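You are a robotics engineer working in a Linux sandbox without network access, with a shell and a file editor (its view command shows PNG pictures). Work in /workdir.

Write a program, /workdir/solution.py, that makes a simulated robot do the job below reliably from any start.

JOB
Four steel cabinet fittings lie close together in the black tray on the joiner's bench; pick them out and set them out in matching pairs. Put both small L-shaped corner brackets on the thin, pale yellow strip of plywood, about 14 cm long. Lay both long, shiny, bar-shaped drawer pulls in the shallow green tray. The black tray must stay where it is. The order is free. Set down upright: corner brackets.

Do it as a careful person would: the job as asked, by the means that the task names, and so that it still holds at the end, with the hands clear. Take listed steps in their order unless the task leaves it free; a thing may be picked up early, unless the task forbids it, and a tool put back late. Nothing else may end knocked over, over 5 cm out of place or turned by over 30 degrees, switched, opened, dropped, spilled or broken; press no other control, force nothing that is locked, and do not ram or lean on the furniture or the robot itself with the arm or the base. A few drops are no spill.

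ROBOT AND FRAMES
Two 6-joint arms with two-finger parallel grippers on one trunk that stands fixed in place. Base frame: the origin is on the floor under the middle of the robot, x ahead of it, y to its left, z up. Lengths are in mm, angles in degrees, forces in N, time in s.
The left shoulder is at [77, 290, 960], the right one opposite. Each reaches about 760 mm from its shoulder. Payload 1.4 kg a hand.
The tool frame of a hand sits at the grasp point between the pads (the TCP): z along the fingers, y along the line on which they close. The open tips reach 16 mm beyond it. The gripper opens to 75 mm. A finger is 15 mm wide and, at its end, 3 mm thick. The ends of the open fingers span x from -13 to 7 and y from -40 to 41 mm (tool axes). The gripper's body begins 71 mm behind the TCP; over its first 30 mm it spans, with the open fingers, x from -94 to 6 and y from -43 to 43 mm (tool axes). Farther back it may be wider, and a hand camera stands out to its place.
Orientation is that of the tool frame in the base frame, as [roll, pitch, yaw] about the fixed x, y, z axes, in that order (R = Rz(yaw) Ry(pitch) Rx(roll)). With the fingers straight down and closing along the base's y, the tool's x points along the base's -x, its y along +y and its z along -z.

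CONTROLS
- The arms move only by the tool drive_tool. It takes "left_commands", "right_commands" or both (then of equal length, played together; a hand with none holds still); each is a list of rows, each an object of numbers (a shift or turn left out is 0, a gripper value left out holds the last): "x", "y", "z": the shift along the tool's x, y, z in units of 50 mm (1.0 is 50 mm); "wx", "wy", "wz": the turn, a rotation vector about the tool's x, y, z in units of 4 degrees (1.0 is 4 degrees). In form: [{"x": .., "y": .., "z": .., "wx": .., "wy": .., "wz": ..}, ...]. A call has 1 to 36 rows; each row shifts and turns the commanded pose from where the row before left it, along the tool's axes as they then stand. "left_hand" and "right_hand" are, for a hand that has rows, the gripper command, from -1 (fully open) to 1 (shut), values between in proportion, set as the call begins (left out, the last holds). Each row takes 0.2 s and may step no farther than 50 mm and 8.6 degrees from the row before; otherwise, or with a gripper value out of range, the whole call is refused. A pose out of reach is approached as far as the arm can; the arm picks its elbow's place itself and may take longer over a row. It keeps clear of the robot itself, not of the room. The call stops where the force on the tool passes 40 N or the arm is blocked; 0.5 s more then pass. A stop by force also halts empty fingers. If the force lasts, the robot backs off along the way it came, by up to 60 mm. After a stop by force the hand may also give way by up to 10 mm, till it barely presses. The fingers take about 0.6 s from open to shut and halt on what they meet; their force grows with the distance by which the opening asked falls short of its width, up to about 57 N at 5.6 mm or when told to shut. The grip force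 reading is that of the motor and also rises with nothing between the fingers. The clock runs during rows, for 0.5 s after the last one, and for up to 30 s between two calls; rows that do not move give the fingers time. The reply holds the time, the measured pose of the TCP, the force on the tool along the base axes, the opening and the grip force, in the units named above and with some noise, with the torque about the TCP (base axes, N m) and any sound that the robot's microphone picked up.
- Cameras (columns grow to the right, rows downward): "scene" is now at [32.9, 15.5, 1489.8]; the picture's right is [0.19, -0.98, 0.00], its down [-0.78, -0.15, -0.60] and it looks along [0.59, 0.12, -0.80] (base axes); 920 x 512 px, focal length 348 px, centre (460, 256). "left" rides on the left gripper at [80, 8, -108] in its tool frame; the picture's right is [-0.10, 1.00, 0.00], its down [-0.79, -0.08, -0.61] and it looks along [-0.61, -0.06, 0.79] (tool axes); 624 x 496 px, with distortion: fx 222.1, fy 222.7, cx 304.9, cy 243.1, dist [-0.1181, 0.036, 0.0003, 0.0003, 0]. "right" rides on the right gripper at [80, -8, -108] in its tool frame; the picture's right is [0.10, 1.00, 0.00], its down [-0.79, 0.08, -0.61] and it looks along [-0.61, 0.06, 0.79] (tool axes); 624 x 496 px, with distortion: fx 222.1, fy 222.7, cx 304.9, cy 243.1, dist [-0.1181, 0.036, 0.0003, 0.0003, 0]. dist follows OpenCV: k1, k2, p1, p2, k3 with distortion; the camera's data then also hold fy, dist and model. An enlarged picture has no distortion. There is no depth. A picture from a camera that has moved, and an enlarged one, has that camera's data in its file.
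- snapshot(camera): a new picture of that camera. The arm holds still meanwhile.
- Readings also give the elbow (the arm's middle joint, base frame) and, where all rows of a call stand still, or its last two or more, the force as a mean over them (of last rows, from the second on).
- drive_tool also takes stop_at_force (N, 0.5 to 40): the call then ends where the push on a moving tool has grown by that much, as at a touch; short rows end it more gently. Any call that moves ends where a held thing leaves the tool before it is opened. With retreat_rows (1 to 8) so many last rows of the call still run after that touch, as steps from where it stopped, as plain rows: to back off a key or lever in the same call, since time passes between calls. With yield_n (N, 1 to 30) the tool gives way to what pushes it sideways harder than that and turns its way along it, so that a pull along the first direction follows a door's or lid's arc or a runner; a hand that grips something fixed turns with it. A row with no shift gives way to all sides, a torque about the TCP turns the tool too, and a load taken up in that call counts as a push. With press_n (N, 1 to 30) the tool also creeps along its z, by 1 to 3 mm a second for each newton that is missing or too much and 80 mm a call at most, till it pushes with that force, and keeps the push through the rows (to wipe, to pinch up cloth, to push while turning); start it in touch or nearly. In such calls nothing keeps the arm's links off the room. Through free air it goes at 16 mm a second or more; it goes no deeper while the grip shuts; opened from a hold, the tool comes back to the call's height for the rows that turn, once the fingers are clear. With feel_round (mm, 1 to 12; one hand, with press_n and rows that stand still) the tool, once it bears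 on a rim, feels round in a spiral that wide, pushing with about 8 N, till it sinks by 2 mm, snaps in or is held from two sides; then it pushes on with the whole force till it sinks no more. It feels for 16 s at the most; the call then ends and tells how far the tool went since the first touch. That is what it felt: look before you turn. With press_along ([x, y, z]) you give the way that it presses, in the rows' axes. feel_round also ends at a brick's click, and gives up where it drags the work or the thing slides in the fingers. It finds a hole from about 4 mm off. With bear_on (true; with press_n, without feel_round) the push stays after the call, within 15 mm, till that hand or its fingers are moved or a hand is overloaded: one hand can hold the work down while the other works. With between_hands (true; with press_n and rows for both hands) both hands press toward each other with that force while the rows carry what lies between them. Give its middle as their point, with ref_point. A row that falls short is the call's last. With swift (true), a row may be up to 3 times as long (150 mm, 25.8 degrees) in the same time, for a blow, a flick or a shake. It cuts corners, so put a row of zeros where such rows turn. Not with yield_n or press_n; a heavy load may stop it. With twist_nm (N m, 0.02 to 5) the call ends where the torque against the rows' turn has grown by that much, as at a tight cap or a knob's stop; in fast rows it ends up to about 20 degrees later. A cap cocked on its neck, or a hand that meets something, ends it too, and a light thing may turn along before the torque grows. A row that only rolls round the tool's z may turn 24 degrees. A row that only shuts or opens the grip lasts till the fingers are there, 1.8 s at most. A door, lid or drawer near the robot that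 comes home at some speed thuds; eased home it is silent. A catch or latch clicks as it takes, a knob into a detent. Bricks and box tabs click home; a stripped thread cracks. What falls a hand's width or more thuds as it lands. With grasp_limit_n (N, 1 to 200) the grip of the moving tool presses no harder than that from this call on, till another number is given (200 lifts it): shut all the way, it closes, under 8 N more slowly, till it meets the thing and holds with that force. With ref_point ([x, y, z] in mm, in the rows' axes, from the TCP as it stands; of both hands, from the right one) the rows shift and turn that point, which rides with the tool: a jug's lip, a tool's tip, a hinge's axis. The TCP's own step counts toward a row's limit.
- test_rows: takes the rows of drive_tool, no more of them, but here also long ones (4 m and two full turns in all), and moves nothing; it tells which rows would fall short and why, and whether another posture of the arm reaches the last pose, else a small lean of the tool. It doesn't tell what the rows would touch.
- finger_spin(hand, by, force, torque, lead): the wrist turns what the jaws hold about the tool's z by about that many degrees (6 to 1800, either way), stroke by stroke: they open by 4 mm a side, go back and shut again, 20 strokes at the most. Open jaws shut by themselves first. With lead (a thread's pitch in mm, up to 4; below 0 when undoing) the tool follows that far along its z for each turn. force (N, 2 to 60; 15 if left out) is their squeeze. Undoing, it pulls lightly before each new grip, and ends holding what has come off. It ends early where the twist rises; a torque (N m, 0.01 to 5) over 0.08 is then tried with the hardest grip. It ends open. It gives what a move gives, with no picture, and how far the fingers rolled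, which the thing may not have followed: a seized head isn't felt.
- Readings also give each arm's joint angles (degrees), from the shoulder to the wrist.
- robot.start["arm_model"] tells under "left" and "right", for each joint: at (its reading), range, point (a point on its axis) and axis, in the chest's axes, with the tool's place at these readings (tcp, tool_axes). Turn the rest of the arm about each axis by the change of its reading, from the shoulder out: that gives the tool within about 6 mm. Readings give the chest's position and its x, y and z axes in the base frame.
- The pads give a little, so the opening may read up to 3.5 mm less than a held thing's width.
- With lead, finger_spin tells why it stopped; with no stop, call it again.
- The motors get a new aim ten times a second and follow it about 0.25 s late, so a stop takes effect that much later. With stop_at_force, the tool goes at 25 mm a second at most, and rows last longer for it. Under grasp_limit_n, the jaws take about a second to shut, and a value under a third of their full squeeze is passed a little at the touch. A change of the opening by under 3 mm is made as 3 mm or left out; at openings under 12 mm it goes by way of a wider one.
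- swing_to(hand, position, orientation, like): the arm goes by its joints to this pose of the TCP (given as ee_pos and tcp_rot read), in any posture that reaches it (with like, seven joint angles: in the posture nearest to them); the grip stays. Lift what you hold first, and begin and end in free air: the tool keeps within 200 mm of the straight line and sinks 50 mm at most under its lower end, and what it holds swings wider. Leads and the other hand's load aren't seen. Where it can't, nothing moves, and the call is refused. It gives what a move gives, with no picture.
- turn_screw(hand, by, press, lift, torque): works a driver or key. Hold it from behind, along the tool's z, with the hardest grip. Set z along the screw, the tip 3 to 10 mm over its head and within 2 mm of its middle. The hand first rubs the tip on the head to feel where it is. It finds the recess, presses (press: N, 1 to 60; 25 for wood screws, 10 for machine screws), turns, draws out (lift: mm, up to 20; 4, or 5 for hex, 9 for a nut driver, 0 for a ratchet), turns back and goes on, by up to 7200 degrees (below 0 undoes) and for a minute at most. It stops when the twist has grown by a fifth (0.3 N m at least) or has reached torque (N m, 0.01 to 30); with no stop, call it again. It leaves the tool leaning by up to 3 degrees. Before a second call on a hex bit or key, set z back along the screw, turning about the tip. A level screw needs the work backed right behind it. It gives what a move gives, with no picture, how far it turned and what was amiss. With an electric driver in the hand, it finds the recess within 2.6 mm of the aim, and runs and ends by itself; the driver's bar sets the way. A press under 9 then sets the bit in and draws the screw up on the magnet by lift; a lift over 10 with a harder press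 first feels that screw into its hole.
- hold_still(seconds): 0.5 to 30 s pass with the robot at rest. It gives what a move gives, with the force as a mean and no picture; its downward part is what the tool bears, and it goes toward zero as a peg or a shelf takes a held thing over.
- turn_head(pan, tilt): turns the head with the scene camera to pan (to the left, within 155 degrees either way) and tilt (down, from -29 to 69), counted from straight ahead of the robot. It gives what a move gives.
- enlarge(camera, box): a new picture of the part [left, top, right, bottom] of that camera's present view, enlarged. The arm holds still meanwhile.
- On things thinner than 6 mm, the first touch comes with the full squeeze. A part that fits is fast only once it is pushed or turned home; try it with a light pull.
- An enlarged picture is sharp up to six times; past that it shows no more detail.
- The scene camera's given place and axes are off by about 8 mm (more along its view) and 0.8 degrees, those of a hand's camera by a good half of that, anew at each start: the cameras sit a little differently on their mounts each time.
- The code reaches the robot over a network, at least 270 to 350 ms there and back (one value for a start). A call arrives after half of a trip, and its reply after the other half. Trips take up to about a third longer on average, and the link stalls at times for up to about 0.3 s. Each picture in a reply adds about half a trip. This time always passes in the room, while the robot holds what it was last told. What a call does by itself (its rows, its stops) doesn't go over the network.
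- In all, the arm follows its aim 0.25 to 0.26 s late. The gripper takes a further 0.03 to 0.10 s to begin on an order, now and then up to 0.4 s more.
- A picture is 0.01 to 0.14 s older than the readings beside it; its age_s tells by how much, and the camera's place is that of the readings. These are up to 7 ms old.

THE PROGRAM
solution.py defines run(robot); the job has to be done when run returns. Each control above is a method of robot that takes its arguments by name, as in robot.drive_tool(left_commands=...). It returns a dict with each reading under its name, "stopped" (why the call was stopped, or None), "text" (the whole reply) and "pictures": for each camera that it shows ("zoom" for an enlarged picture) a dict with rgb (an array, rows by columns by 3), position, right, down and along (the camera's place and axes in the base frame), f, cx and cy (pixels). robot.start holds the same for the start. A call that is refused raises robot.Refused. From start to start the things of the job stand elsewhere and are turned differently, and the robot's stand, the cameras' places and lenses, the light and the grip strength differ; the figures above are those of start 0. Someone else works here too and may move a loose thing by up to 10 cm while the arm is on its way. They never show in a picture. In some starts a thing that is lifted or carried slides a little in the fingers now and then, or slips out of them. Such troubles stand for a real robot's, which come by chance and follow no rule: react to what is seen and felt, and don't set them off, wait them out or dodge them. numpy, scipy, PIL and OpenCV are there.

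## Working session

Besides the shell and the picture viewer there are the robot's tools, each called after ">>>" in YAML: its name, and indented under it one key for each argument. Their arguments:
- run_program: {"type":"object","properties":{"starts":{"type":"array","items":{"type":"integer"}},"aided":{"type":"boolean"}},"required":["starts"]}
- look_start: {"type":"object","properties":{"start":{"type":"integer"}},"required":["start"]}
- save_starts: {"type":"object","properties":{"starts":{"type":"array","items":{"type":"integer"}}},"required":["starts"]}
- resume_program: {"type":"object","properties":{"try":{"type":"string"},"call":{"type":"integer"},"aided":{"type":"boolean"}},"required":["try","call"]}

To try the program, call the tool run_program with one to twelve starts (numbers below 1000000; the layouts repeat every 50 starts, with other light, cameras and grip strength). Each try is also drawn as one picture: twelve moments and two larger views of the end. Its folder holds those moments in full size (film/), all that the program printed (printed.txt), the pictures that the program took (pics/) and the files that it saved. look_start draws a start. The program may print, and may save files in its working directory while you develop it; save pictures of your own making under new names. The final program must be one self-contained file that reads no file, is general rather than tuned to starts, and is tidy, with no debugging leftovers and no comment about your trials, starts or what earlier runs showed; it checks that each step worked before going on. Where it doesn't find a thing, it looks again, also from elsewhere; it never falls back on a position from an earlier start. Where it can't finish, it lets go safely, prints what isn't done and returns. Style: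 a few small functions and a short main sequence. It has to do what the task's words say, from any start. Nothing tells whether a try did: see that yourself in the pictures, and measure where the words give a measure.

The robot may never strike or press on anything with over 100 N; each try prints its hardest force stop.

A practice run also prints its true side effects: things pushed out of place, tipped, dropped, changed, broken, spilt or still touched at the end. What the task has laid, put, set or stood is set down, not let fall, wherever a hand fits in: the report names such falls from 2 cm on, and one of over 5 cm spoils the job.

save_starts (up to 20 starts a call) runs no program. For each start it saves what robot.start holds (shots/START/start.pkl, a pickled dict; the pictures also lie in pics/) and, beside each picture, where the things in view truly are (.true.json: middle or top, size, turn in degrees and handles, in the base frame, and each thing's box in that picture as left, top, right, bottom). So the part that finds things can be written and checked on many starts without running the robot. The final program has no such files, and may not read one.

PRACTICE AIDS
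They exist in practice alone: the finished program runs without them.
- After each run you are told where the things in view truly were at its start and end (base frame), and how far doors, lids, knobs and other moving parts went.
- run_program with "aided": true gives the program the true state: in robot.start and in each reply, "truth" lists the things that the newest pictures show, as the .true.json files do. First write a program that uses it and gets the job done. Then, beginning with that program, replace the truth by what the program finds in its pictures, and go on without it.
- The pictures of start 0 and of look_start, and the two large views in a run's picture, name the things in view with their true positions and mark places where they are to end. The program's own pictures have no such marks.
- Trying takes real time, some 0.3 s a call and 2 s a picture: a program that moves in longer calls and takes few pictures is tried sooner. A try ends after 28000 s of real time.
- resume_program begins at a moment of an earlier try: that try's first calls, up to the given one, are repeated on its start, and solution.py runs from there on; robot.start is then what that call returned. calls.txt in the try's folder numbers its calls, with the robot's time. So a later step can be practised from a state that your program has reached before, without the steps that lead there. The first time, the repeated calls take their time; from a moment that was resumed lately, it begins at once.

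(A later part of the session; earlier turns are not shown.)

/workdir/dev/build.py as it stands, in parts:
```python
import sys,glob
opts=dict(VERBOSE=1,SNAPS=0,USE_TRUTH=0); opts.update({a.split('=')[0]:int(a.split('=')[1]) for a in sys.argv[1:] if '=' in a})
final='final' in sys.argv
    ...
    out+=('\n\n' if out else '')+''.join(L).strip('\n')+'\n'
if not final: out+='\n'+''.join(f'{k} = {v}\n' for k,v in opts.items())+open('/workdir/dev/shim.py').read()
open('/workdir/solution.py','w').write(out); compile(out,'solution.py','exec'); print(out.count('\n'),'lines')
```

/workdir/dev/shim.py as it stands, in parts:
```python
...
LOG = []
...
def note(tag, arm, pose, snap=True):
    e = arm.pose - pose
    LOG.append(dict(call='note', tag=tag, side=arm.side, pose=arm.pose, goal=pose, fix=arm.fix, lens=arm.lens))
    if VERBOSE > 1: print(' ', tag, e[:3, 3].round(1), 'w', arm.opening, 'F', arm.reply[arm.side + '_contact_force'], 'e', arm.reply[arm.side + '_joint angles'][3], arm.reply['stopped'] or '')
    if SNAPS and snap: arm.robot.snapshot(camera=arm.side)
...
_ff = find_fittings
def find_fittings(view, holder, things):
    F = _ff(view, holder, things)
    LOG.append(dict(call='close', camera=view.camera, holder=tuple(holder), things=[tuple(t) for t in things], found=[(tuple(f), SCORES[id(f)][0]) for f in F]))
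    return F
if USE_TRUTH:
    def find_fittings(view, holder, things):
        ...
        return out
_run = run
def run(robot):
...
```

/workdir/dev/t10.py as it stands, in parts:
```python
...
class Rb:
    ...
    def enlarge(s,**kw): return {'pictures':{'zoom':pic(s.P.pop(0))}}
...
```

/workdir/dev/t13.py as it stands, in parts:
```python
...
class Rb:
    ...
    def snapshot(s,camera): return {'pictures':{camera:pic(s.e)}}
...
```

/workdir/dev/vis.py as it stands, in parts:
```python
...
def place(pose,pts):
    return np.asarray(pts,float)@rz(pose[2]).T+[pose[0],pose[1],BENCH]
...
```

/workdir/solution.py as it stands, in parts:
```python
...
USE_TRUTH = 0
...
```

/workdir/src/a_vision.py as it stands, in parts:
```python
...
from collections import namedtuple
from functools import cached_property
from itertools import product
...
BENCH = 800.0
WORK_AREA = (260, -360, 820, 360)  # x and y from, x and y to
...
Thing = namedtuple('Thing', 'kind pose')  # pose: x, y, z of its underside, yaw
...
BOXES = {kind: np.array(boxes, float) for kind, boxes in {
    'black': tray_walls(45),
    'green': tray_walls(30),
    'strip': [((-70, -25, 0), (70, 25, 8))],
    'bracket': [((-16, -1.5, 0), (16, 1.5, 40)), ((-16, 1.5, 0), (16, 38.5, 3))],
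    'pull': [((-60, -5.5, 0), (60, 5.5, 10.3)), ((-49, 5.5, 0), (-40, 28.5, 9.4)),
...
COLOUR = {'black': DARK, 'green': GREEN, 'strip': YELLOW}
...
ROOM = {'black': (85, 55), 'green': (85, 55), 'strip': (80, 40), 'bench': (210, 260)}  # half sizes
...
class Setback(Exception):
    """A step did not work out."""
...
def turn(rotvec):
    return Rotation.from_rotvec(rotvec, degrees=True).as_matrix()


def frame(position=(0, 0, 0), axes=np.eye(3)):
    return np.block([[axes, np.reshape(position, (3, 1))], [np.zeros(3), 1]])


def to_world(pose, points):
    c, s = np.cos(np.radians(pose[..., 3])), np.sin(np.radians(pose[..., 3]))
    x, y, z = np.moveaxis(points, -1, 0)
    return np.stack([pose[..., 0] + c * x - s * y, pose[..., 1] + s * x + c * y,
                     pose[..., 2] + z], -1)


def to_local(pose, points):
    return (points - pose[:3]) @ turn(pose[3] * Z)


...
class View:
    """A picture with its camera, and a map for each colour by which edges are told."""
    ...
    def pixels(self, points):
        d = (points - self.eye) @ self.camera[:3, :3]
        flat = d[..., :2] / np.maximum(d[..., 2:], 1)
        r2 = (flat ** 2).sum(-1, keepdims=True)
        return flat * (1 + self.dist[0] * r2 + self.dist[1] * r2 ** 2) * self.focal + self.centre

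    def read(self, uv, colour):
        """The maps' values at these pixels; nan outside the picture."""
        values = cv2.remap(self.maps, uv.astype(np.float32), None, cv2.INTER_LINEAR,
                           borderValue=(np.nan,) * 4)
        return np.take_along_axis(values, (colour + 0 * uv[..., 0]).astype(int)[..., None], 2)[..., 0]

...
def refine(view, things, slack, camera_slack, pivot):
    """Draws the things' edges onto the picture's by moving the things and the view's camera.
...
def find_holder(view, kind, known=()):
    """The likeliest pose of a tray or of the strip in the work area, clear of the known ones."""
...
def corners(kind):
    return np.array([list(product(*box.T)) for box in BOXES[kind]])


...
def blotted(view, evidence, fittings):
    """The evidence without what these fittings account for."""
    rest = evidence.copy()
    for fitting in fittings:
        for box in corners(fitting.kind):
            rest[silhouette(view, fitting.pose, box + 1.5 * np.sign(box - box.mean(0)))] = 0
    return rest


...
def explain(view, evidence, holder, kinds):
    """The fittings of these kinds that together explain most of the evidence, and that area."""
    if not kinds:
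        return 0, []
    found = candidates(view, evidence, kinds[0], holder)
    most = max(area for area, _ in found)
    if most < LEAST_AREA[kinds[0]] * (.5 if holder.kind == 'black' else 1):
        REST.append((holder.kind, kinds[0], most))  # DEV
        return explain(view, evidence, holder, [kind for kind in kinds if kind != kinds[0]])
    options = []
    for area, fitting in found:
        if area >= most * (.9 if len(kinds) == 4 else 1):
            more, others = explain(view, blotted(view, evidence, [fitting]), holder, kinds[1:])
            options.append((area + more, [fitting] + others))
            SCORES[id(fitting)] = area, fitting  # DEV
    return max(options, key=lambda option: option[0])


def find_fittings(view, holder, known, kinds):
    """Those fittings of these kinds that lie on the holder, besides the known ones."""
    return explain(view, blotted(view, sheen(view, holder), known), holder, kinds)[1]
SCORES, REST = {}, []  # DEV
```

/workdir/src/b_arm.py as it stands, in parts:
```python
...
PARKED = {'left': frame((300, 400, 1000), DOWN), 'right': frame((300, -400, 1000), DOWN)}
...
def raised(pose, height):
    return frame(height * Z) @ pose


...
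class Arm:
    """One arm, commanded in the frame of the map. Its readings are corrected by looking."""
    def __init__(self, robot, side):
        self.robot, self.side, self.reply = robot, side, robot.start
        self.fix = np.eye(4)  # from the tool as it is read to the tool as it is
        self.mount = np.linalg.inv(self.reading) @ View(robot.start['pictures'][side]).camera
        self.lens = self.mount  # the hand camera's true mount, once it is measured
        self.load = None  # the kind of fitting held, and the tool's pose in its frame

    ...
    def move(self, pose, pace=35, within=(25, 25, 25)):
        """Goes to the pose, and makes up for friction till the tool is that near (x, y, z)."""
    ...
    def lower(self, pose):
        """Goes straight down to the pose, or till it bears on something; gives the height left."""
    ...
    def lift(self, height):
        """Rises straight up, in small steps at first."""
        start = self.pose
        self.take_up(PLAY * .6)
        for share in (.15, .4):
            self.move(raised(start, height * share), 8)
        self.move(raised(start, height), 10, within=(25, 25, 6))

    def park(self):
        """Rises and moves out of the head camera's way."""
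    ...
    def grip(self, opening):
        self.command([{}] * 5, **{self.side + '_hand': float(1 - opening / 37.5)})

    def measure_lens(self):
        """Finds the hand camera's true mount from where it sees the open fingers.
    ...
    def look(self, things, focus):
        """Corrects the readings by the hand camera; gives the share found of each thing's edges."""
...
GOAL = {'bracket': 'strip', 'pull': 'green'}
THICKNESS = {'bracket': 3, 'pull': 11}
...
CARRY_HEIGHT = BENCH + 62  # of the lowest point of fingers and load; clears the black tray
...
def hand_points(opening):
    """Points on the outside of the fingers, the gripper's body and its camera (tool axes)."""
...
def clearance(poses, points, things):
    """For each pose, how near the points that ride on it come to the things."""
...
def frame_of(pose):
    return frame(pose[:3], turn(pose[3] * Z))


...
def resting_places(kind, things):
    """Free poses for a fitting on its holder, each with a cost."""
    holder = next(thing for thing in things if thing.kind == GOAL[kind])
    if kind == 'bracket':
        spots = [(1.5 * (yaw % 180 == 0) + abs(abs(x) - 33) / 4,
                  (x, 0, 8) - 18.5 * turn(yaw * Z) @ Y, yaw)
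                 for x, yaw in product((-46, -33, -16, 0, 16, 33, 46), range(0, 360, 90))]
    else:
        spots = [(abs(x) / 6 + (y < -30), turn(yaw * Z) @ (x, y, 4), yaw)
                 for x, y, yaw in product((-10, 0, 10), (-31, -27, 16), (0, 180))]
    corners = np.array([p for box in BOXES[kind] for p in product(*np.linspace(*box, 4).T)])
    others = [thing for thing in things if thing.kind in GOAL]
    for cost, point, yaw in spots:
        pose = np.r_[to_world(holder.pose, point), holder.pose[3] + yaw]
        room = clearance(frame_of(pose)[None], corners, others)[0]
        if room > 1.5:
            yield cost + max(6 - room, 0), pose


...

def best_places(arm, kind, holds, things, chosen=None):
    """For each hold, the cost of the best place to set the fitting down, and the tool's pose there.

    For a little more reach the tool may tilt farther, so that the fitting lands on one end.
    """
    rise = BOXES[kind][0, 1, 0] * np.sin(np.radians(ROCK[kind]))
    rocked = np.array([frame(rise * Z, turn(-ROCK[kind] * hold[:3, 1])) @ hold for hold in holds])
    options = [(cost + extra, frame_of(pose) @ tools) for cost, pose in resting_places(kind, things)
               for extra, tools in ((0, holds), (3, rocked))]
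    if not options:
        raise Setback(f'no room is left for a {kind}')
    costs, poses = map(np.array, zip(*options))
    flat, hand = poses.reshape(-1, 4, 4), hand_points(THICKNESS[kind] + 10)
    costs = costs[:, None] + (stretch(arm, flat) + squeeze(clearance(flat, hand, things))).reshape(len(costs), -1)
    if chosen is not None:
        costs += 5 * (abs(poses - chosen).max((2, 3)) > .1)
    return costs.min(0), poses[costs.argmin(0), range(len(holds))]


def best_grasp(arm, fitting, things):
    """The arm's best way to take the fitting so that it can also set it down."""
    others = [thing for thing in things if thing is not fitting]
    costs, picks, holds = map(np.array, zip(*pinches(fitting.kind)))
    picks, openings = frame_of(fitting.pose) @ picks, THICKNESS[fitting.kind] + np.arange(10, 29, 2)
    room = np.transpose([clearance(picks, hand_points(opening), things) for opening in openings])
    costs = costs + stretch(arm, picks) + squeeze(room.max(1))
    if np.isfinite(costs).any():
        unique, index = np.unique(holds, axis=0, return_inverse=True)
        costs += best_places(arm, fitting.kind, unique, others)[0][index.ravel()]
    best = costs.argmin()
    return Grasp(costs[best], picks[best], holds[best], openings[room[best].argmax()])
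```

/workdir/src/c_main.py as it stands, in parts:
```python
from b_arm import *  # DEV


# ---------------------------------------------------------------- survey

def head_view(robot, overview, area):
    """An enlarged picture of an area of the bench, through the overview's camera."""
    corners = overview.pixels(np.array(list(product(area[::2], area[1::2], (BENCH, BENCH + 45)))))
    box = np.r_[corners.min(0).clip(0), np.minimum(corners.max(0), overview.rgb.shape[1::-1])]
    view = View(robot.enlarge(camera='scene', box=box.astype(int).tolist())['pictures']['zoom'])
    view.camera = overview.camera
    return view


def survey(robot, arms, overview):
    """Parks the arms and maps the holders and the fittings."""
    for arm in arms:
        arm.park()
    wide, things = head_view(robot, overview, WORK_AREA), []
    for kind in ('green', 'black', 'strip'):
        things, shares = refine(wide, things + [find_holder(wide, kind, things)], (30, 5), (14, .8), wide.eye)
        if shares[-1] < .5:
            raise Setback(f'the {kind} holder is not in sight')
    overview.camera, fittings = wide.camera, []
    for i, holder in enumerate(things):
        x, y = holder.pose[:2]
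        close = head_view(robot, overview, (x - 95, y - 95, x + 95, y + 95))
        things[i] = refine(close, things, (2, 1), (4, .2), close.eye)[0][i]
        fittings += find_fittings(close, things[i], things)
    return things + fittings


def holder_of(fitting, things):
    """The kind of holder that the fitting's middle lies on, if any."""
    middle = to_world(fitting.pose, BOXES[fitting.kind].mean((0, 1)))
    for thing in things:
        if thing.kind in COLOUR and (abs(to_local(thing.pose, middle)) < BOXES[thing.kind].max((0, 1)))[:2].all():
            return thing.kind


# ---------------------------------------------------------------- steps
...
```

View /workdir/dev/m.png

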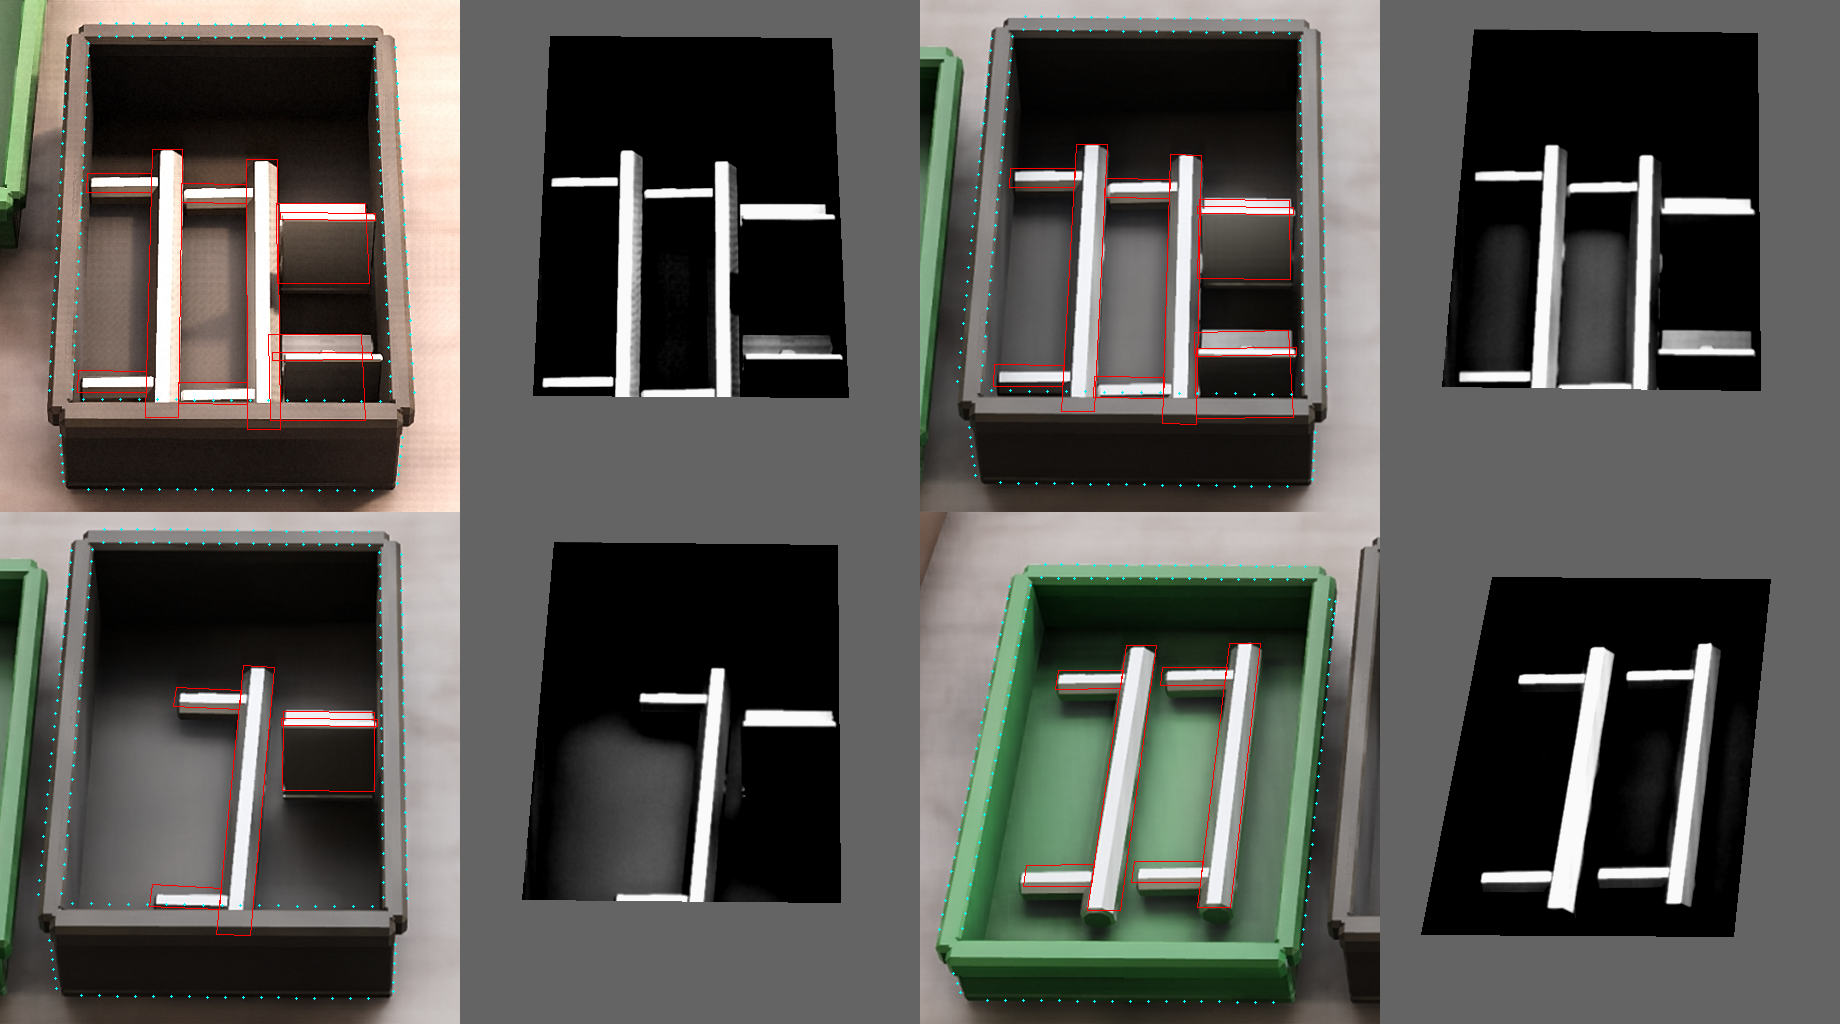

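```bash
cd /workdir && python3 - <<'EOF'
s=open('src/a_vision.py').read()
s=s.replace("box - box.mean(0)))] = 0\n","box - box.mean(0)))] = -.4\n").replace('"""The evidence without what these fittings account for."""','"""The evidence, made to speak against anything else where these fittings are."""')
s=s.replace("(.9 if len(kinds) == 4 else 1)","(.9 if kinds.count('pull') == 2 else 1)")
open('src/a_vision.py','w').write(s)

s=open('src/b_arm.py').read()
s=s.replace("# the kind of fitting held, and the tool's pose in its frame","# the fitting held, and the tool's pose in its frame")
s=s.replace("def best_places(arm, kind, holds, things, chosen=None):","def best_places(arm, kind, holds, places, things, chosen=None):")
s=s.replace('''    options = [(cost + extra, frame_of(pose) @ tools) for cost, pose in resting_places(kind, things)
               for extra, tools in ((0, holds), (3, rocked))]
    if not options:
        raise Setback(f'no room is left for a {kind}')
    costs, poses = map(np.array, zip(*options))
''','''    costs, poses = map(np.array, zip(*[(cost + extra, frame_of(pose) @ tools) for cost, pose in places
                                       for extra, tools in ((0, holds), (3, rocked))]))
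''')
s=s.replace('''        room = clearance(frame_of(pose)[None], corners, others)[0]
        if room > 1.5:
            yield cost + max(6 - room, 0), pose''','''        room = clearance(frame_of(pose)[None], corners, others)[0]
        yield cost + max(6 - room, 0) if room > 1.5 else np.inf, pose''')
s=s.replace("best_places(arm, fitting.kind, unique, others)[0]","best_places(arm, fitting.kind, unique, resting_places(fitting.kind, others), others)[0]")
open('src/b_arm.py','w').write(s)

open('src/c_main.py','w').write('''from b_arm import *  # DEV


# ---------------------------------------------------------------- survey

HEAD_POSES = ((0, 54), (-12, 58), (12, 50))
LEAST_SHARE = {'black': .45, 'green': .5, 'strip': .56}  # of a holder's edges, if it is in place


def head_view(robot, overview, middle, half):
    """An enlarged picture of an area of the bench, through the overview's camera."""
    uv = overview.pixels(np.array(list(product(*np.transpose([middle - half, middle + half]),
                                               (BENCH, BENCH + 45)))))
    box = np.r_[uv.min(0).clip(0), np.minimum(uv.max(0), overview.rgb.shape[1::-1])]
    view = View(robot.enlarge(camera='scene', box=box.astype(int).tolist())['pictures']['zoom'])
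    view.camera = overview.camera
    return view


def survey(robot, arms, pan, tilt):
    """Parks the arms and maps the holders and the fittings."""
    wanted, holders, fittings = ['pull', 'pull', 'bracket', 'bracket'], [], []
    for arm in arms:
        arm.park()
        if arm.load:
            wanted.remove(arm.load[0].kind)
    robot.turn_head(pan=pan, tilt=tilt)
    overview = View(robot.snapshot(camera='scene')['pictures']['scene'])
    low, high = np.reshape(WORK_AREA, (2, 2))
    wide = head_view(robot, overview, (low + high) / 2, (high - low) / 2)
    for kind in ('green', 'black', 'strip'):
        holders, shares = refine(wide, holders + [find_holder(wide, kind, holders)], (30, 5), (14, .8), wide.eye)
        if shares[-1] < .5:
            raise Setback(f'the {kind} holder is not in sight')
    overview.camera = wide.camera
    for i in (0, 2, 1, None):
        if i is not None:
            view = head_view(robot, overview, holders[i].pose[:2], 95)
            holder = holders[i] = refine(view, holders, (2, 1), (4, .2), view.eye)[0][i]
        elif wanted:
            holder = Thing('bench', holders[1].pose * (1, 1, 1, 0) - (10, 80, 0, 0))
            view = head_view(robot, overview, holder.pose[:2], ROOM['bench'])
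        for fitting in find_fittings(view, holder, fittings, wanted):
            wanted.remove(fitting.kind)
            fittings.append(fitting)
    return holders + fittings


def holder_of(fitting, things):
    """The kind of holder that the fitting's middle lies on, if any."""
    middle = to_world(fitting.pose, BOXES[fitting.kind].mean((0, 1)))
    for thing in things:
        if thing.kind in COLOUR and (abs(to_local(thing.pose, middle)) < BOXES[thing.kind].max((0, 1)))[:2].all():
            return thing.kind


# ---------------------------------------------------------------- steps

def above(pose, load, height):
    """The pose raised till the lowest of these points of the tool is at that height."""
    return raised(pose, height - (load @ pose[2, :3] + pose[2, 3]).min())


def check_sight(arm, things, fitting):
    """Looks at the fitting's place; its holder, or any if it has none, must be where it was."""
    shares, holder = arm.look(things, fitting.pose), holder_of(fitting, things)
    if not any(share > LEAST_SHARE[thing.kind] for thing, share in zip(things[:3], shares)
               if holder in (thing.kind, None)):
        raise Setback(f'the {holder or "nearest"} holder is not where it was')


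def check_grip(arm):
    kind = arm.load[0].kind
    if arm.opening < THICKNESS[kind] * .4:
        arm.load = None
        raise Setback(f'the {kind} has slipped out')


def pick_up(arm, fitting, things):
    """Takes the fitting and lifts it clear."""
    tips, grasp = hand_points(0)[:1], best_grasp(arm, fitting, things)
    if grasp.cost == np.inf:
        raise Setback(f'there is no way to take and place the {fitting.kind}')
    arm.move(above(grasp.pick, tips, CARRY_HEIGHT + 40) @ frame(-40 * Z))
    arm.move(above(grasp.pick, tips, CARRY_HEIGHT + 15) @ frame(-10 * Z), within=(6, 6, 10))
    check_sight(arm, things, fitting)
    grasp = min(best_grasp(arm, fitting, things), grasp._replace(cost=99), key=lambda grasp: grasp.cost)
    arm.grip(grasp.opening)
    arm.move(above(grasp.pick, tips, CARRY_HEIGHT), 15, within=(3, 3, 6))
    check_sight(arm, things, fitting)
    arm.move(above(grasp.pick, tips, CARRY_HEIGHT - 8), 10, within=(2, 2, 6))
    left = arm.lower(grasp.pick)
    note('down', arm, grasp.pick, False)  # DEV
    if left > 9:
        raise Setback(f'the fingers met something above the {fitting.kind}')
    arm.grip(0)
    note('shut', arm, grasp.pick, False)  # DEV
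    if not .4 * THICKNESS[fitting.kind] < arm.opening < THICKNESS[fitting.kind] + 2.5:
        arm.grip(grasp.opening)
        raise Setback(f'the fingers did not close on the {fitting.kind}')
    offset = to_local(fitting.pose, arm.pose[:3, 3]) - to_local(fitting.pose, grasp.pick[:3, 3])
    arm.load = fitting, frame(offset * (1, 0, 1)) @ grasp.hold
    arm.lift(CARRY_HEIGHT - fitting.pose[2])
    note('lifted', arm, grasp.pick)  # DEV
    check_grip(arm)


def set_down(arm, things, places):
    """Carries the load to the best of the places, lowers it till it rests, and lets go."""
    (kind, _), hold = arm.load
    load, pose = (corners(kind).reshape(-1, 3) - hold[:3, 3]) @ hold[:3, :3], None
    for height, within in ((BENCH + 67, (8, 8, 10)), (BENCH + 45, (3, 3, 6))):
        (cost,), (pose,) = best_places(arm, kind, hold[None], places, things, pose)
        if cost == np.inf:
            raise Setback(f'there is no place for the {kind}')
        arm.move(above(pose, load, max(height, CARRY_HEIGHT)), 25, within=(8, 8, 10))
        if height < CARRY_HEIGHT:
            arm.move(above(pose, load, height), 15, within)
        check_grip(arm)
        rest = pose @ np.linalg.inv(hold)
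        check_sight(arm, things, Thing(kind, np.r_[rest[:3, 3], np.degrees(np.arctan2(*rest[1::-1, 0]))]))
    arm.move(raised(pose, 30), 10, within=(2, 2, 6))
    left = arm.lower(pose)
    note('placed', arm, pose, False)  # DEV
    check_grip(arm)
    if left > 20 or abs(arm.pose - pose)[:2, 3].max() > 12:
        raise Setback(f'the {kind} did not come down on its place')
    arm.grip(THICKNESS[kind] + 11)
    arm.load = None
    note('opened', arm, pose, False)  # DEV
    arm.lift(CARRY_HEIGHT - rest[2, 3])


def misplaced(things):
    return [t for t in things if t.kind in GOAL and holder_of(t, things) != GOAL[t.kind]]


def unfinished(things):
    """In words, what is not yet seen in its place."""
    seen = [t.kind for t in things if t.kind in GOAL and holder_of(t, things) == GOAL[t.kind]]
    return [f'{2 - seen.count(kind)} {kind}(s)' for kind in GOAL if seen.count(kind) < 2]


def move_one(arms, things, tried):
    """Puts the fitting in hand, or else the easiest one that has been tried least, in its place."""
    def effort(job):
        arm, fitting = job
        again = sum(arm is other and np.allclose(fitting.pose[:2], pose[:2], atol=15) for other, pose in tried)
        return best_grasp(arm, fitting, things).cost + 8 * again

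    arm = next((arm for arm in arms if arm.load), None)
    if not arm:
        if not misplaced(things):
            raise Setback('not all fittings are in sight')
        arm, fitting = min(product(arms, misplaced(things)), key=effort)
        print(arm.side[0], fitting.kind, len(things) - 3, end='; ')  # DEV
        tried.append((arm, fitting.pose))
        pick_up(arm, fitting, things)
        things = [t for t in things if t is not fitting]
    set_down(arm, things, list(resting_places(arm.load[0].kind, things)))


def run(robot):
    arms, things, tried, setbacks = [Arm(robot, side) for side in PARKED], [], [], 0
    for arm in arms:
        arm.measure_lens()
    while setbacks < 7 and len(tried) < 14:
        try:
            things = survey(robot, arms, *HEAD_POSES[setbacks % len(HEAD_POSES)])
            if not unfinished(things):
                print('done')  # DEV
                return
            move_one(arms, things, tried)
        except Setback as setback:
            print(f'Setback: {setback}.')
            setbacks += 1
    for arm in arms:
        with suppress(Setback):
            if arm.load:
                set_down(arm, things, [(0, arm.load[0].pose)])
            arm.park()
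    print('Not in place:', ' and '.join(unfinished(things)))
''')
s=open('src/a_vision.py').read()
s=s.replace("from functools import","from contextlib import suppress\nfrom functools import")
open('src/a_vision.py','w').write(s)
s=open('dev/shim.py').read()
s=s.replace("def find_fittings(view, holder, things):\n    F = _ff(view, holder, things)\n    LOG.append(dict(call='close', camera=view.camera, holder=tuple(holder), things=[tuple(t) for t in things], found","def find_fittings(view, holder, known, kinds):\n    F = _ff(view, holder, known, kinds)\n    if LOG[-1]['call'] == 'enlarge': LOG.append(dict(call='close', camera=view.camera, holder=tuple(holder), known=[tuple(t) for t in known], kinds=list(kinds), found")
a=s.index("if USE_TRUTH:"); b=s.index("_run = run")
s=s[:a]+'''if FAULT:
    # lets the load go once on its way, as a slip would
    _set_down, _count = set_down, [0]
    def set_down(arm, things, places):
        _count[0] += 1
        rng = np.random.default_rng(int(abs(sum(arm.robot.start['left_ee_pos'])) * 10))
        if _count[0] == rng.integers(1, 5):
            fit, hold = arm.load; _, (pose,) = best_places(arm, fit.kind, hold[None], places, things)
            share = rng.choice([0, .45, .6, .6] if fit.kind == 'bracket' else [0, .3, .6, 1]); a = arm.pose; pose = raised(pose, a[2, 3] - pose[2, 3])
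            arm.move(frame(a[:3, 3] + share * (pose - a)[:3, 3], turn(share * Rotation.from_matrix(pose[:3, :3] @ a[:3, :3].T).as_rotvec(degrees=True)) @ a[:3, :3]))
            arm.grip(THICKNESS[fit.kind] + 10); arm.grip(0); print('[dropped at %.2f]' % share, end=' ')
        _set_down(arm, things, places)
'''+s[b:]
open('dev/shim.py','w').write(s)
s=open('dev/build.py').read().replace("USE_TRUTH=0","FAULT=0"); open('dev/build.py','w').write(s)
EOF
python3 dev/build.py FAULT=1
```

```text
963 lines
```

>>> run_program:
  starts: [481213,733439,902743,155536,264109,617702,348820,570031]
  aided: true

```text
start 481213: the program ran to its end; ended at 398 s after 206 calls; force stops 0; side effects: none; picture: runs/012_start481213/film.png
truly, at the start (base frame, mm): corner bracket middle [446.0, -43.0, 824.0], turned 0.0 degrees; plywood shim middle [391.0, -168.0, 804.0], turned 102.0 degrees; corner bracket middle [506.0, -43.0, 824.0], turned 0.0 degrees; steel drawer pull middle [480.0, -10.0, 809.0], turned 0.0 degrees; kit tray top [498.0, 126.0, 804.0], turned 1.0 degrees; steel drawer pull middle [485.0, 24.0, 809.0], turned 0.0 degrees; kit tray middle [498.0, 126.0, 815.0], turned 1.0 degrees; screw tray middle [490.0, -10.0, 822.0], turned 0.0 degrees; ash caul middle [560.0, 250.0, 817.0], turned -5.0 degrees
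truly, at the end (base frame, mm): corner bracket middle [383.0, -135.0, 828.0], turned -78.0 degrees; plywood shim middle [391.0, -168.0, 804.0], turned 102.0 degrees; corner bracket middle [399.0, -199.0, 828.0], turned -78.0 degrees; steel drawer pull middle [499.0, 109.0, 809.0], turned 1.0 degrees; kit tray top [498.0, 126.0, 804.0], turned 1.0 degrees; steel drawer pull middle [498.0, 153.0, 809.0], turned 1.0 degrees; ash caul middle [560.0, 250.0, 817.0], turned -5.0 degrees; bed slat middle [644.0, 420.0, 848.0], turned -4.0 degrees; kit tray middle [498.0, 126.0, 815.0], turned 1.0 degrees; bed slat middle [655.0, 370.0, 820.0], turned -4.0 degrees; bed slat middle [670.0, 470.0, 864.0], turned -4.0 degrees; bed slat middle [657.0, 438.0, 820.0], turned -4.0 degrees; bed slat middle [654.0, 538.0, 864.0], turned -4.0 degrees; bed slat middle [644.0, 556.0, 848.0], turned -4.0 degrees; mitred rail middle [604.0, -613.0, 822.0], turned 33.0 degrees; bed slat middle [655.0, 588.0, 880.0], turned -4.0 degrees
r bracket 4; l pull 4; [dropped at 0.00] Setback: the pull has slipped out.
r bracket 4; l pull 4; r pull 4; done
cpu 119 s

start 733439: the program ran to its end; ended at 449 s after 228 calls; force stops 0; side effects: pull a tipped; pull a was dropped, not set down; steel drawer pull was let fall 6 cm into its place; picture: runs/012_start733439/film.png
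truly, at the start (base frame, mm): corner bracket middle [446.0, 57.0, 824.0], turned 0.0 degrees; plywood shim middle [359.0, 25.0, 804.0], turned -97.0 degrees; corner bracket middle [506.0, 57.0, 824.0], turned 0.0 degrees; steel drawer pull middle [480.0, 90.0, 809.0], turned 0.0 degrees; kit tray top [412.0, 229.0, 804.0], turned 1.0 degrees; steel drawer pull middle [485.0, 124.0, 809.0], turned 0.0 degrees; kit tray middle [412.0, 229.0, 815.0], turned 1.0 degrees; screw tray middle [490.0, 90.0, 822.0], turned 0.0 degrees; ash caul middle [560.0, 350.0, 817.0], turned -5.0 degrees; bed slat middle [655.0, 470.0, 820.0], turned -4.0 degrees
truly, at the end (base frame, mm): corner bracket middle [359.0, -8.0, 828.0], turned -95.0 degrees; plywood shim middle [359.0, 25.0, 804.0], turned -97.0 degrees; corner bracket middle [371.0, 54.0, 828.0], turned 84.0 degrees; steel drawer pull middle [425.0, 223.0, 809.0], turned 3.0 degrees; kit tray top [412.0, 228.0, 804.0], turned 1.0 degrees; steel drawer pull middle [412.0, 261.0, 809.0], turned 3.0 degrees; screw tray middle [491.0, 92.0, 822.0], turned 1.0 degrees; kit tray middle [412.0, 228.0, 815.0], turned 1.0 degrees; ash caul middle [560.0, 350.0, 817.0], turned -5.0 degrees; glue cup middle [800.0, 160.0, 825.0], turned 0.0 degrees; mitred rail middle [604.0, -513.0, 822.0], turned 33.0 degrees; bed slat middle [655.0, 470.0, 820.0], turned -4.0 degrees
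l bracket 4; l pull 4; Setback: the left arm was stopped: stopped in row 5 (left hand): the held thing left the tool; the commanded pose is now the measured one.
[dropped at 0.30] Setback: the pull has slipped out.
l pull 4; r bracket 4; l pull 4; Setback: the left arm was stopped: stopped in row 7 (left hand): the held thing left the tool; the commanded pose is now the measured one.
Setback: there is no place for the pull.
Setback: there is no place for the pull.
Setback: there is no place for the pull.
Setback: there is no place for the pull.
Not in place: 2 bracket(s) and 1 pull(s)
cpu 128 s

start 902743: the program ran to its end; ended at 421 s after 215 calls; force stops 0; side effects: none; picture: runs/012_start902743/film.png
truly, at the start (base frame, mm): corner bracket middle [546.0, 7.0, 824.0], turned 0.0 degrees; plywood shim middle [498.0, -185.0, 804.0], turned -158.0 degrees; corner bracket middle [606.0, 7.0, 824.0], turned 0.0 degrees; steel drawer pull middle [580.0, 40.0, 809.0], turned 0.0 degrees; kit tray top [590.0, 170.0, 804.0], turned 0.0 degrees; steel drawer pull middle [585.0, 74.0, 809.0], turned 0.0 degrees; kit tray middle [590.0, 170.0, 815.0], turned 0.0 degrees; screw tray middle [590.0, 40.0, 822.0], turned 0.0 degrees; ash caul middle [660.0, 300.0, 817.0], turned -5.0 degrees
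truly, at the end (base frame, mm): corner bracket middle [528.0, -175.0, 828.0], turned -70.0 degrees; plywood shim middle [498.0, -185.0, 804.0], turned -158.0 degrees; corner bracket middle [468.0, -197.0, 828.0], turned 18.0 degrees; steel drawer pull middle [592.0, 153.0, 809.0], turned 0.0 degrees; kit tray top [590.0, 170.0, 804.0], turned 0.0 degrees; steel drawer pull middle [593.0, 197.0, 809.0], turned -1.0 degrees; ash caul middle [660.0, 300.0, 817.0], turned -5.0 degrees; kit tray middle [590.0, 170.0, 815.0], turned 0.0 degrees
l pull 4; l bracket 4; l pull 4; r bracket 4; [dropped at 0.45] Setback: the bracket has slipped out.
r bracket 4; done
cpu 115 s

start 155536: the program ran to its end; ended at 389 s after 210 calls; force stops 0; side effects: pull a tipped; pull a was dropped, not set down; steel drawer pull was let fall 6 cm into its place; picture: runs/012_start155536/film.png
truly, at the start (base frame, mm): corner bracket middle [546.0, -43.0, 824.0], turned 0.0 degrees; plywood shim middle [547.0, -231.0, 804.0], turned 178.0 degrees; corner bracket middle [606.0, -43.0, 824.0], turned 0.0 degrees; steel drawer pull middle [580.0, -10.0, 809.0], turned 0.0 degrees; kit tray top [696.0, 119.0, 804.0], turned 178.0 degrees; steel drawer pull middle [585.0, 24.0, 809.0], turned 0.0 degrees; screw tray middle [590.0, -10.0, 822.0], turned 0.0 degrees
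truly, at the end (base frame, mm): corner bracket middle [582.0, -232.0, 828.0], turned -92.0 degrees; plywood shim middle [547.0, -231.0, 804.0], turned 178.0 degrees; corner bracket middle [513.0, -228.0, 828.0], turned -92.0 degrees; steel drawer pull middle [696.0, 147.0, 809.0], turned -2.0 degrees; kit tray top [696.0, 122.0, 804.0], turned 178.0 degrees; steel drawer pull middle [640.0, 48.0, 813.0], turned -11.0 degrees; ash caul middle [660.0, 250.0, 817.0], turned -5.0 degrees
l pull 3; r bracket 4; r bracket 4; l pull 4; [dropped at 0.60] Setback: the pull has slipped out.
Setback: not all fittings are in sight.
Setback: not all fittings are in sight.
Setback: not all fittings are in sight.
Setback: not all fittings are in sight.
Setback: not all fittings are in sight.
Setback: not all fittings are in sight.
Not in place: 1 pull(s)
cpu 130 s

start 264109: the program ran to its end; ended at 402 s after 204 calls; force stops 0; side effects: pull a tipped; pull a was dropped, not set down; steel drawer pull was let fall 6 cm into its place; picture: runs/012_start264109/film.png
truly, at the start (base frame, mm): corner bracket middle [496.0, 7.0, 824.0], turned 0.0 degrees; plywood shim middle [561.0, -199.0, 804.0], turned -94.0 degrees; corner bracket middle [556.0, 7.0, 824.0], turned 0.0 degrees; steel drawer pull middle [530.0, 40.0, 809.0], turned 0.0 degrees; kit tray top [540.0, 170.0, 804.0], turned 0.0 degrees; steel drawer pull middle [535.0, 74.0, 809.0], turned 0.0 degrees; kit tray middle [540.0, 170.0, 815.0], turned 0.0 degrees; screw tray middle [540.0, 40.0, 822.0], turned 0.0 degrees; ash caul middle [610.0, 300.0, 817.0], turned -5.0 degrees
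truly, at the end (base frame, mm): corner bracket middle [561.0, -232.0, 828.0], turned -95.0 degrees; plywood shim middle [561.0, -199.0, 804.0], turned -94.0 degrees; corner bracket middle [569.0, -164.0, 828.0], turned -96.0 degrees; steel drawer pull middle [543.0, 196.0, 809.0], turned 0.0 degrees; kit tray top [540.0, 171.0, 804.0], turned 0.0 degrees; steel drawer pull middle [537.0, 85.0, 805.0], turned 1.0 degrees; ash caul middle [610.0, 300.0, 817.0], turned -5.0 degrees; kit tray middle [540.0, 171.0, 815.0], turned 0.0 degrees; bed slat middle [694.0, 470.0, 848.0], turned -4.0 degrees; mitred rail middle [654.0, -563.0, 822.0], turned 33.0 degrees; bed slat middle [705.0, 420.0, 820.0], turned -4.0 degrees
r bracket 4; l pull 4; r bracket 4; l pull 4; [dropped at 0.60] Setback: the pull has slipped out.
Setback: not all fittings are in sight.
Setback: not all fittings are in sight.
Setback: not all fittings are in sight.
Setback: not all fittings are in sight.
Setback: not all fittings are in sight.
Setback: not all fittings are in sight.
Not in place: 1 pull(s)
cpu 134 s

start 617702: the program ran to its end; ended at 418 s after 210 calls; force stops 0; side effects: none; picture: runs/012_start617702/film.png
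truly, at the start (base frame, mm): corner bracket middle [496.0, 7.0, 824.0], turned 0.0 degrees; plywood shim middle [488.0, -102.0, 804.0], turned -48.0 degrees; corner bracket middle [556.0, 7.0, 824.0], turned 0.0 degrees; steel drawer pull middle [530.0, 40.0, 809.0], turned 0.0 degrees; kit tray top [510.0, 182.0, 804.0], turned -2.0 degrees; steel drawer pull middle [535.0, 74.0, 809.0], turned 0.0 degrees; kit tray middle [510.0, 182.0, 815.0], turned -2.0 degrees; screw tray middle [540.0, 40.0, 822.0], turned 0.0 degrees; ash caul middle [610.0, 300.0, 817.0], turned -5.0 degrees
truly, at the end (base frame, mm): corner bracket middle [467.0, -78.0, 828.0], turned -48.0 degrees; plywood shim middle [488.0, -102.0, 804.0], turned -48.0 degrees; corner bracket middle [508.0, -119.0, 828.0], turned 42.0 degrees; steel drawer pull middle [512.0, 208.0, 809.0], turned -2.0 degrees; kit tray top [510.0, 182.0, 804.0], turned -2.0 degrees; steel drawer pull middle [511.0, 165.0, 809.0], turned -2.0 degrees; kit tray middle [510.0, 182.0, 815.0], turned -2.0 degrees; ash caul middle [610.0, 300.0, 817.0], turned -5.0 degrees; mitred rail middle [654.0, -563.0, 822.0], turned 33.0 degrees; bed slat middle [694.0, 470.0, 848.0], turned -4.0 degrees; bed slat middle [705.0, 420.0, 820.0], turned -4.0 degrees
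r bracket 4; l pull 4; l bracket 4; [dropped at 0.60] Setback: the bracket has slipped out.
l bracket 4; l pull 4; done
cpu 119 s

start 348820: the program ran to its end; ended at 315 s after 170 calls; force stops 0; side effects: pull a tipped; pull a was dropped, not set down; steel drawer pull was let fall 5 cm into its place; picture: runs/012_start348820/film.png
truly, at the start (base frame, mm): corner bracket middle [446.0, 57.0, 824.0], turned 0.0 degrees; plywood shim middle [526.0, -136.0, 804.0], turned 61.0 degrees; corner bracket middle [506.0, 57.0, 824.0], turned 0.0 degrees; steel drawer pull middle [480.0, 90.0, 809.0], turned 0.0 degrees; kit tray top [490.0, 220.0, 804.0], turned 0.0 degrees; steel drawer pull middle [485.0, 124.0, 809.0], turned 0.0 degrees; kit tray middle [490.0, 220.0, 815.0], turned 0.0 degrees; screw tray middle [490.0, 90.0, 822.0], turned 0.0 degrees; ash caul middle [560.0, 350.0, 817.0], turned -5.0 degrees; bed slat middle [655.0, 470.0, 820.0], turned -4.0 degrees
truly, at the end (base frame, mm): corner bracket middle [510.0, -165.0, 828.0], turned -119.0 degrees; plywood shim middle [526.0, -136.0, 804.0], turned 61.0 degrees; corner bracket middle [543.0, -107.0, 828.0], turned 56.0 degrees; steel drawer pull middle [484.0, 113.0, 820.0], turned -6.0 degrees; kit tray top [490.0, 220.0, 804.0], turned 0.0 degrees; steel drawer pull middle [485.0, 124.0, 809.0], turned 0.0 degrees; ash caul middle [560.0, 350.0, 817.0], turned -5.0 degrees; kit tray middle [490.0, 220.0, 815.0], turned 0.0 degrees; mitred rail middle [604.0, -513.0, 822.0], turned 33.0 degrees; bed slat middle [644.0, 520.0, 848.0], turned -4.0 degrees; screw tray middle [490.0, 90.0, 822.0], turned 0.0 degrees; bed slat middle [655.0, 470.0, 820.0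], turned -4.0 degrees; bed slat middle [657.0, 538.0, 820.0], turned -4.0 degrees; bed slat middle [670.0, 570.0, 864.0], turned -4.0 degrees
l bracket 4; l pull 4; [dropped at 0.30] Setback: the pull has slipped out.
r bracket 3; l pull 3; Setback: there is no way to take and place the pull.
l pull 3; Setback: there is no way to take and place the pull.
l pull 3; Setback: there is no way to take and place the pull.
l pull 3; Setback: there is no way to take and place the pull.
l pull 3; Setback: there is no way to take and place the pull.
l pull 3; Setback: there is no way to take and place the pull.
Not in place: 2 pull(s)
cpu 115 s

start 570031: the program ran to its end; ended at 356 s after 184 calls; force stops 0; side effects: bracket a tipped; bracket a was dropped, not set down; picture: runs/012_start570031/film.png
truly, at the start (base frame, mm): corner bracket middle [546.0, 57.0, 824.0], turned 0.0 degrees; plywood shim middle [492.0, -74.0, 804.0], turned -118.0 degrees; corner bracket middle [606.0, 57.0, 824.0], turned 0.0 degrees; steel drawer pull middle [580.0, 90.0, 809.0], turned 0.0 degrees; kit tray top [590.0, 220.0, 804.0], turned 0.0 degrees; steel drawer pull middle [585.0, 124.0, 809.0], turned 0.0 degrees; screw tray middle [590.0, 90.0, 822.0], turned 0.0 degrees; kit tray middle [590.0, 220.0, 815.0], turned 0.0 degrees
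truly, at the end (base frame, mm): corner bracket middle [509.0, -46.0, 828.0], turned 62.0 degrees; plywood shim middle [492.0, -74.0, 804.0], turned -118.0 degrees; corner bracket middle [550.0, -83.0, 820.0], turned -115.0 degrees; steel drawer pull middle [595.0, 204.0, 809.0], turned 1.0 degrees; kit tray top [590.0, 220.0, 804.0], turned 0.0 degrees; steel drawer pull middle [590.0, 249.0, 809.0], turned 0.0 degrees; kit tray middle [590.0, 220.0, 815.0], turned 0.0 degrees; ash caul middle [660.0, 350.0, 817.0], turned -5.0 degrees; mitred rail middle [704.0, -513.0, 822.0], turned 33.0 degrees
l pull 4; l bracket 4; l pull 4; l bracket 4; [dropped at 0.60] Setback: the bracket has slipped out.
l bracket 4; Setback: there is no way to take and place the bracket.
l bracket 4; Setback: there is no way to take and place the bracket.
done
cpu 110 s
```

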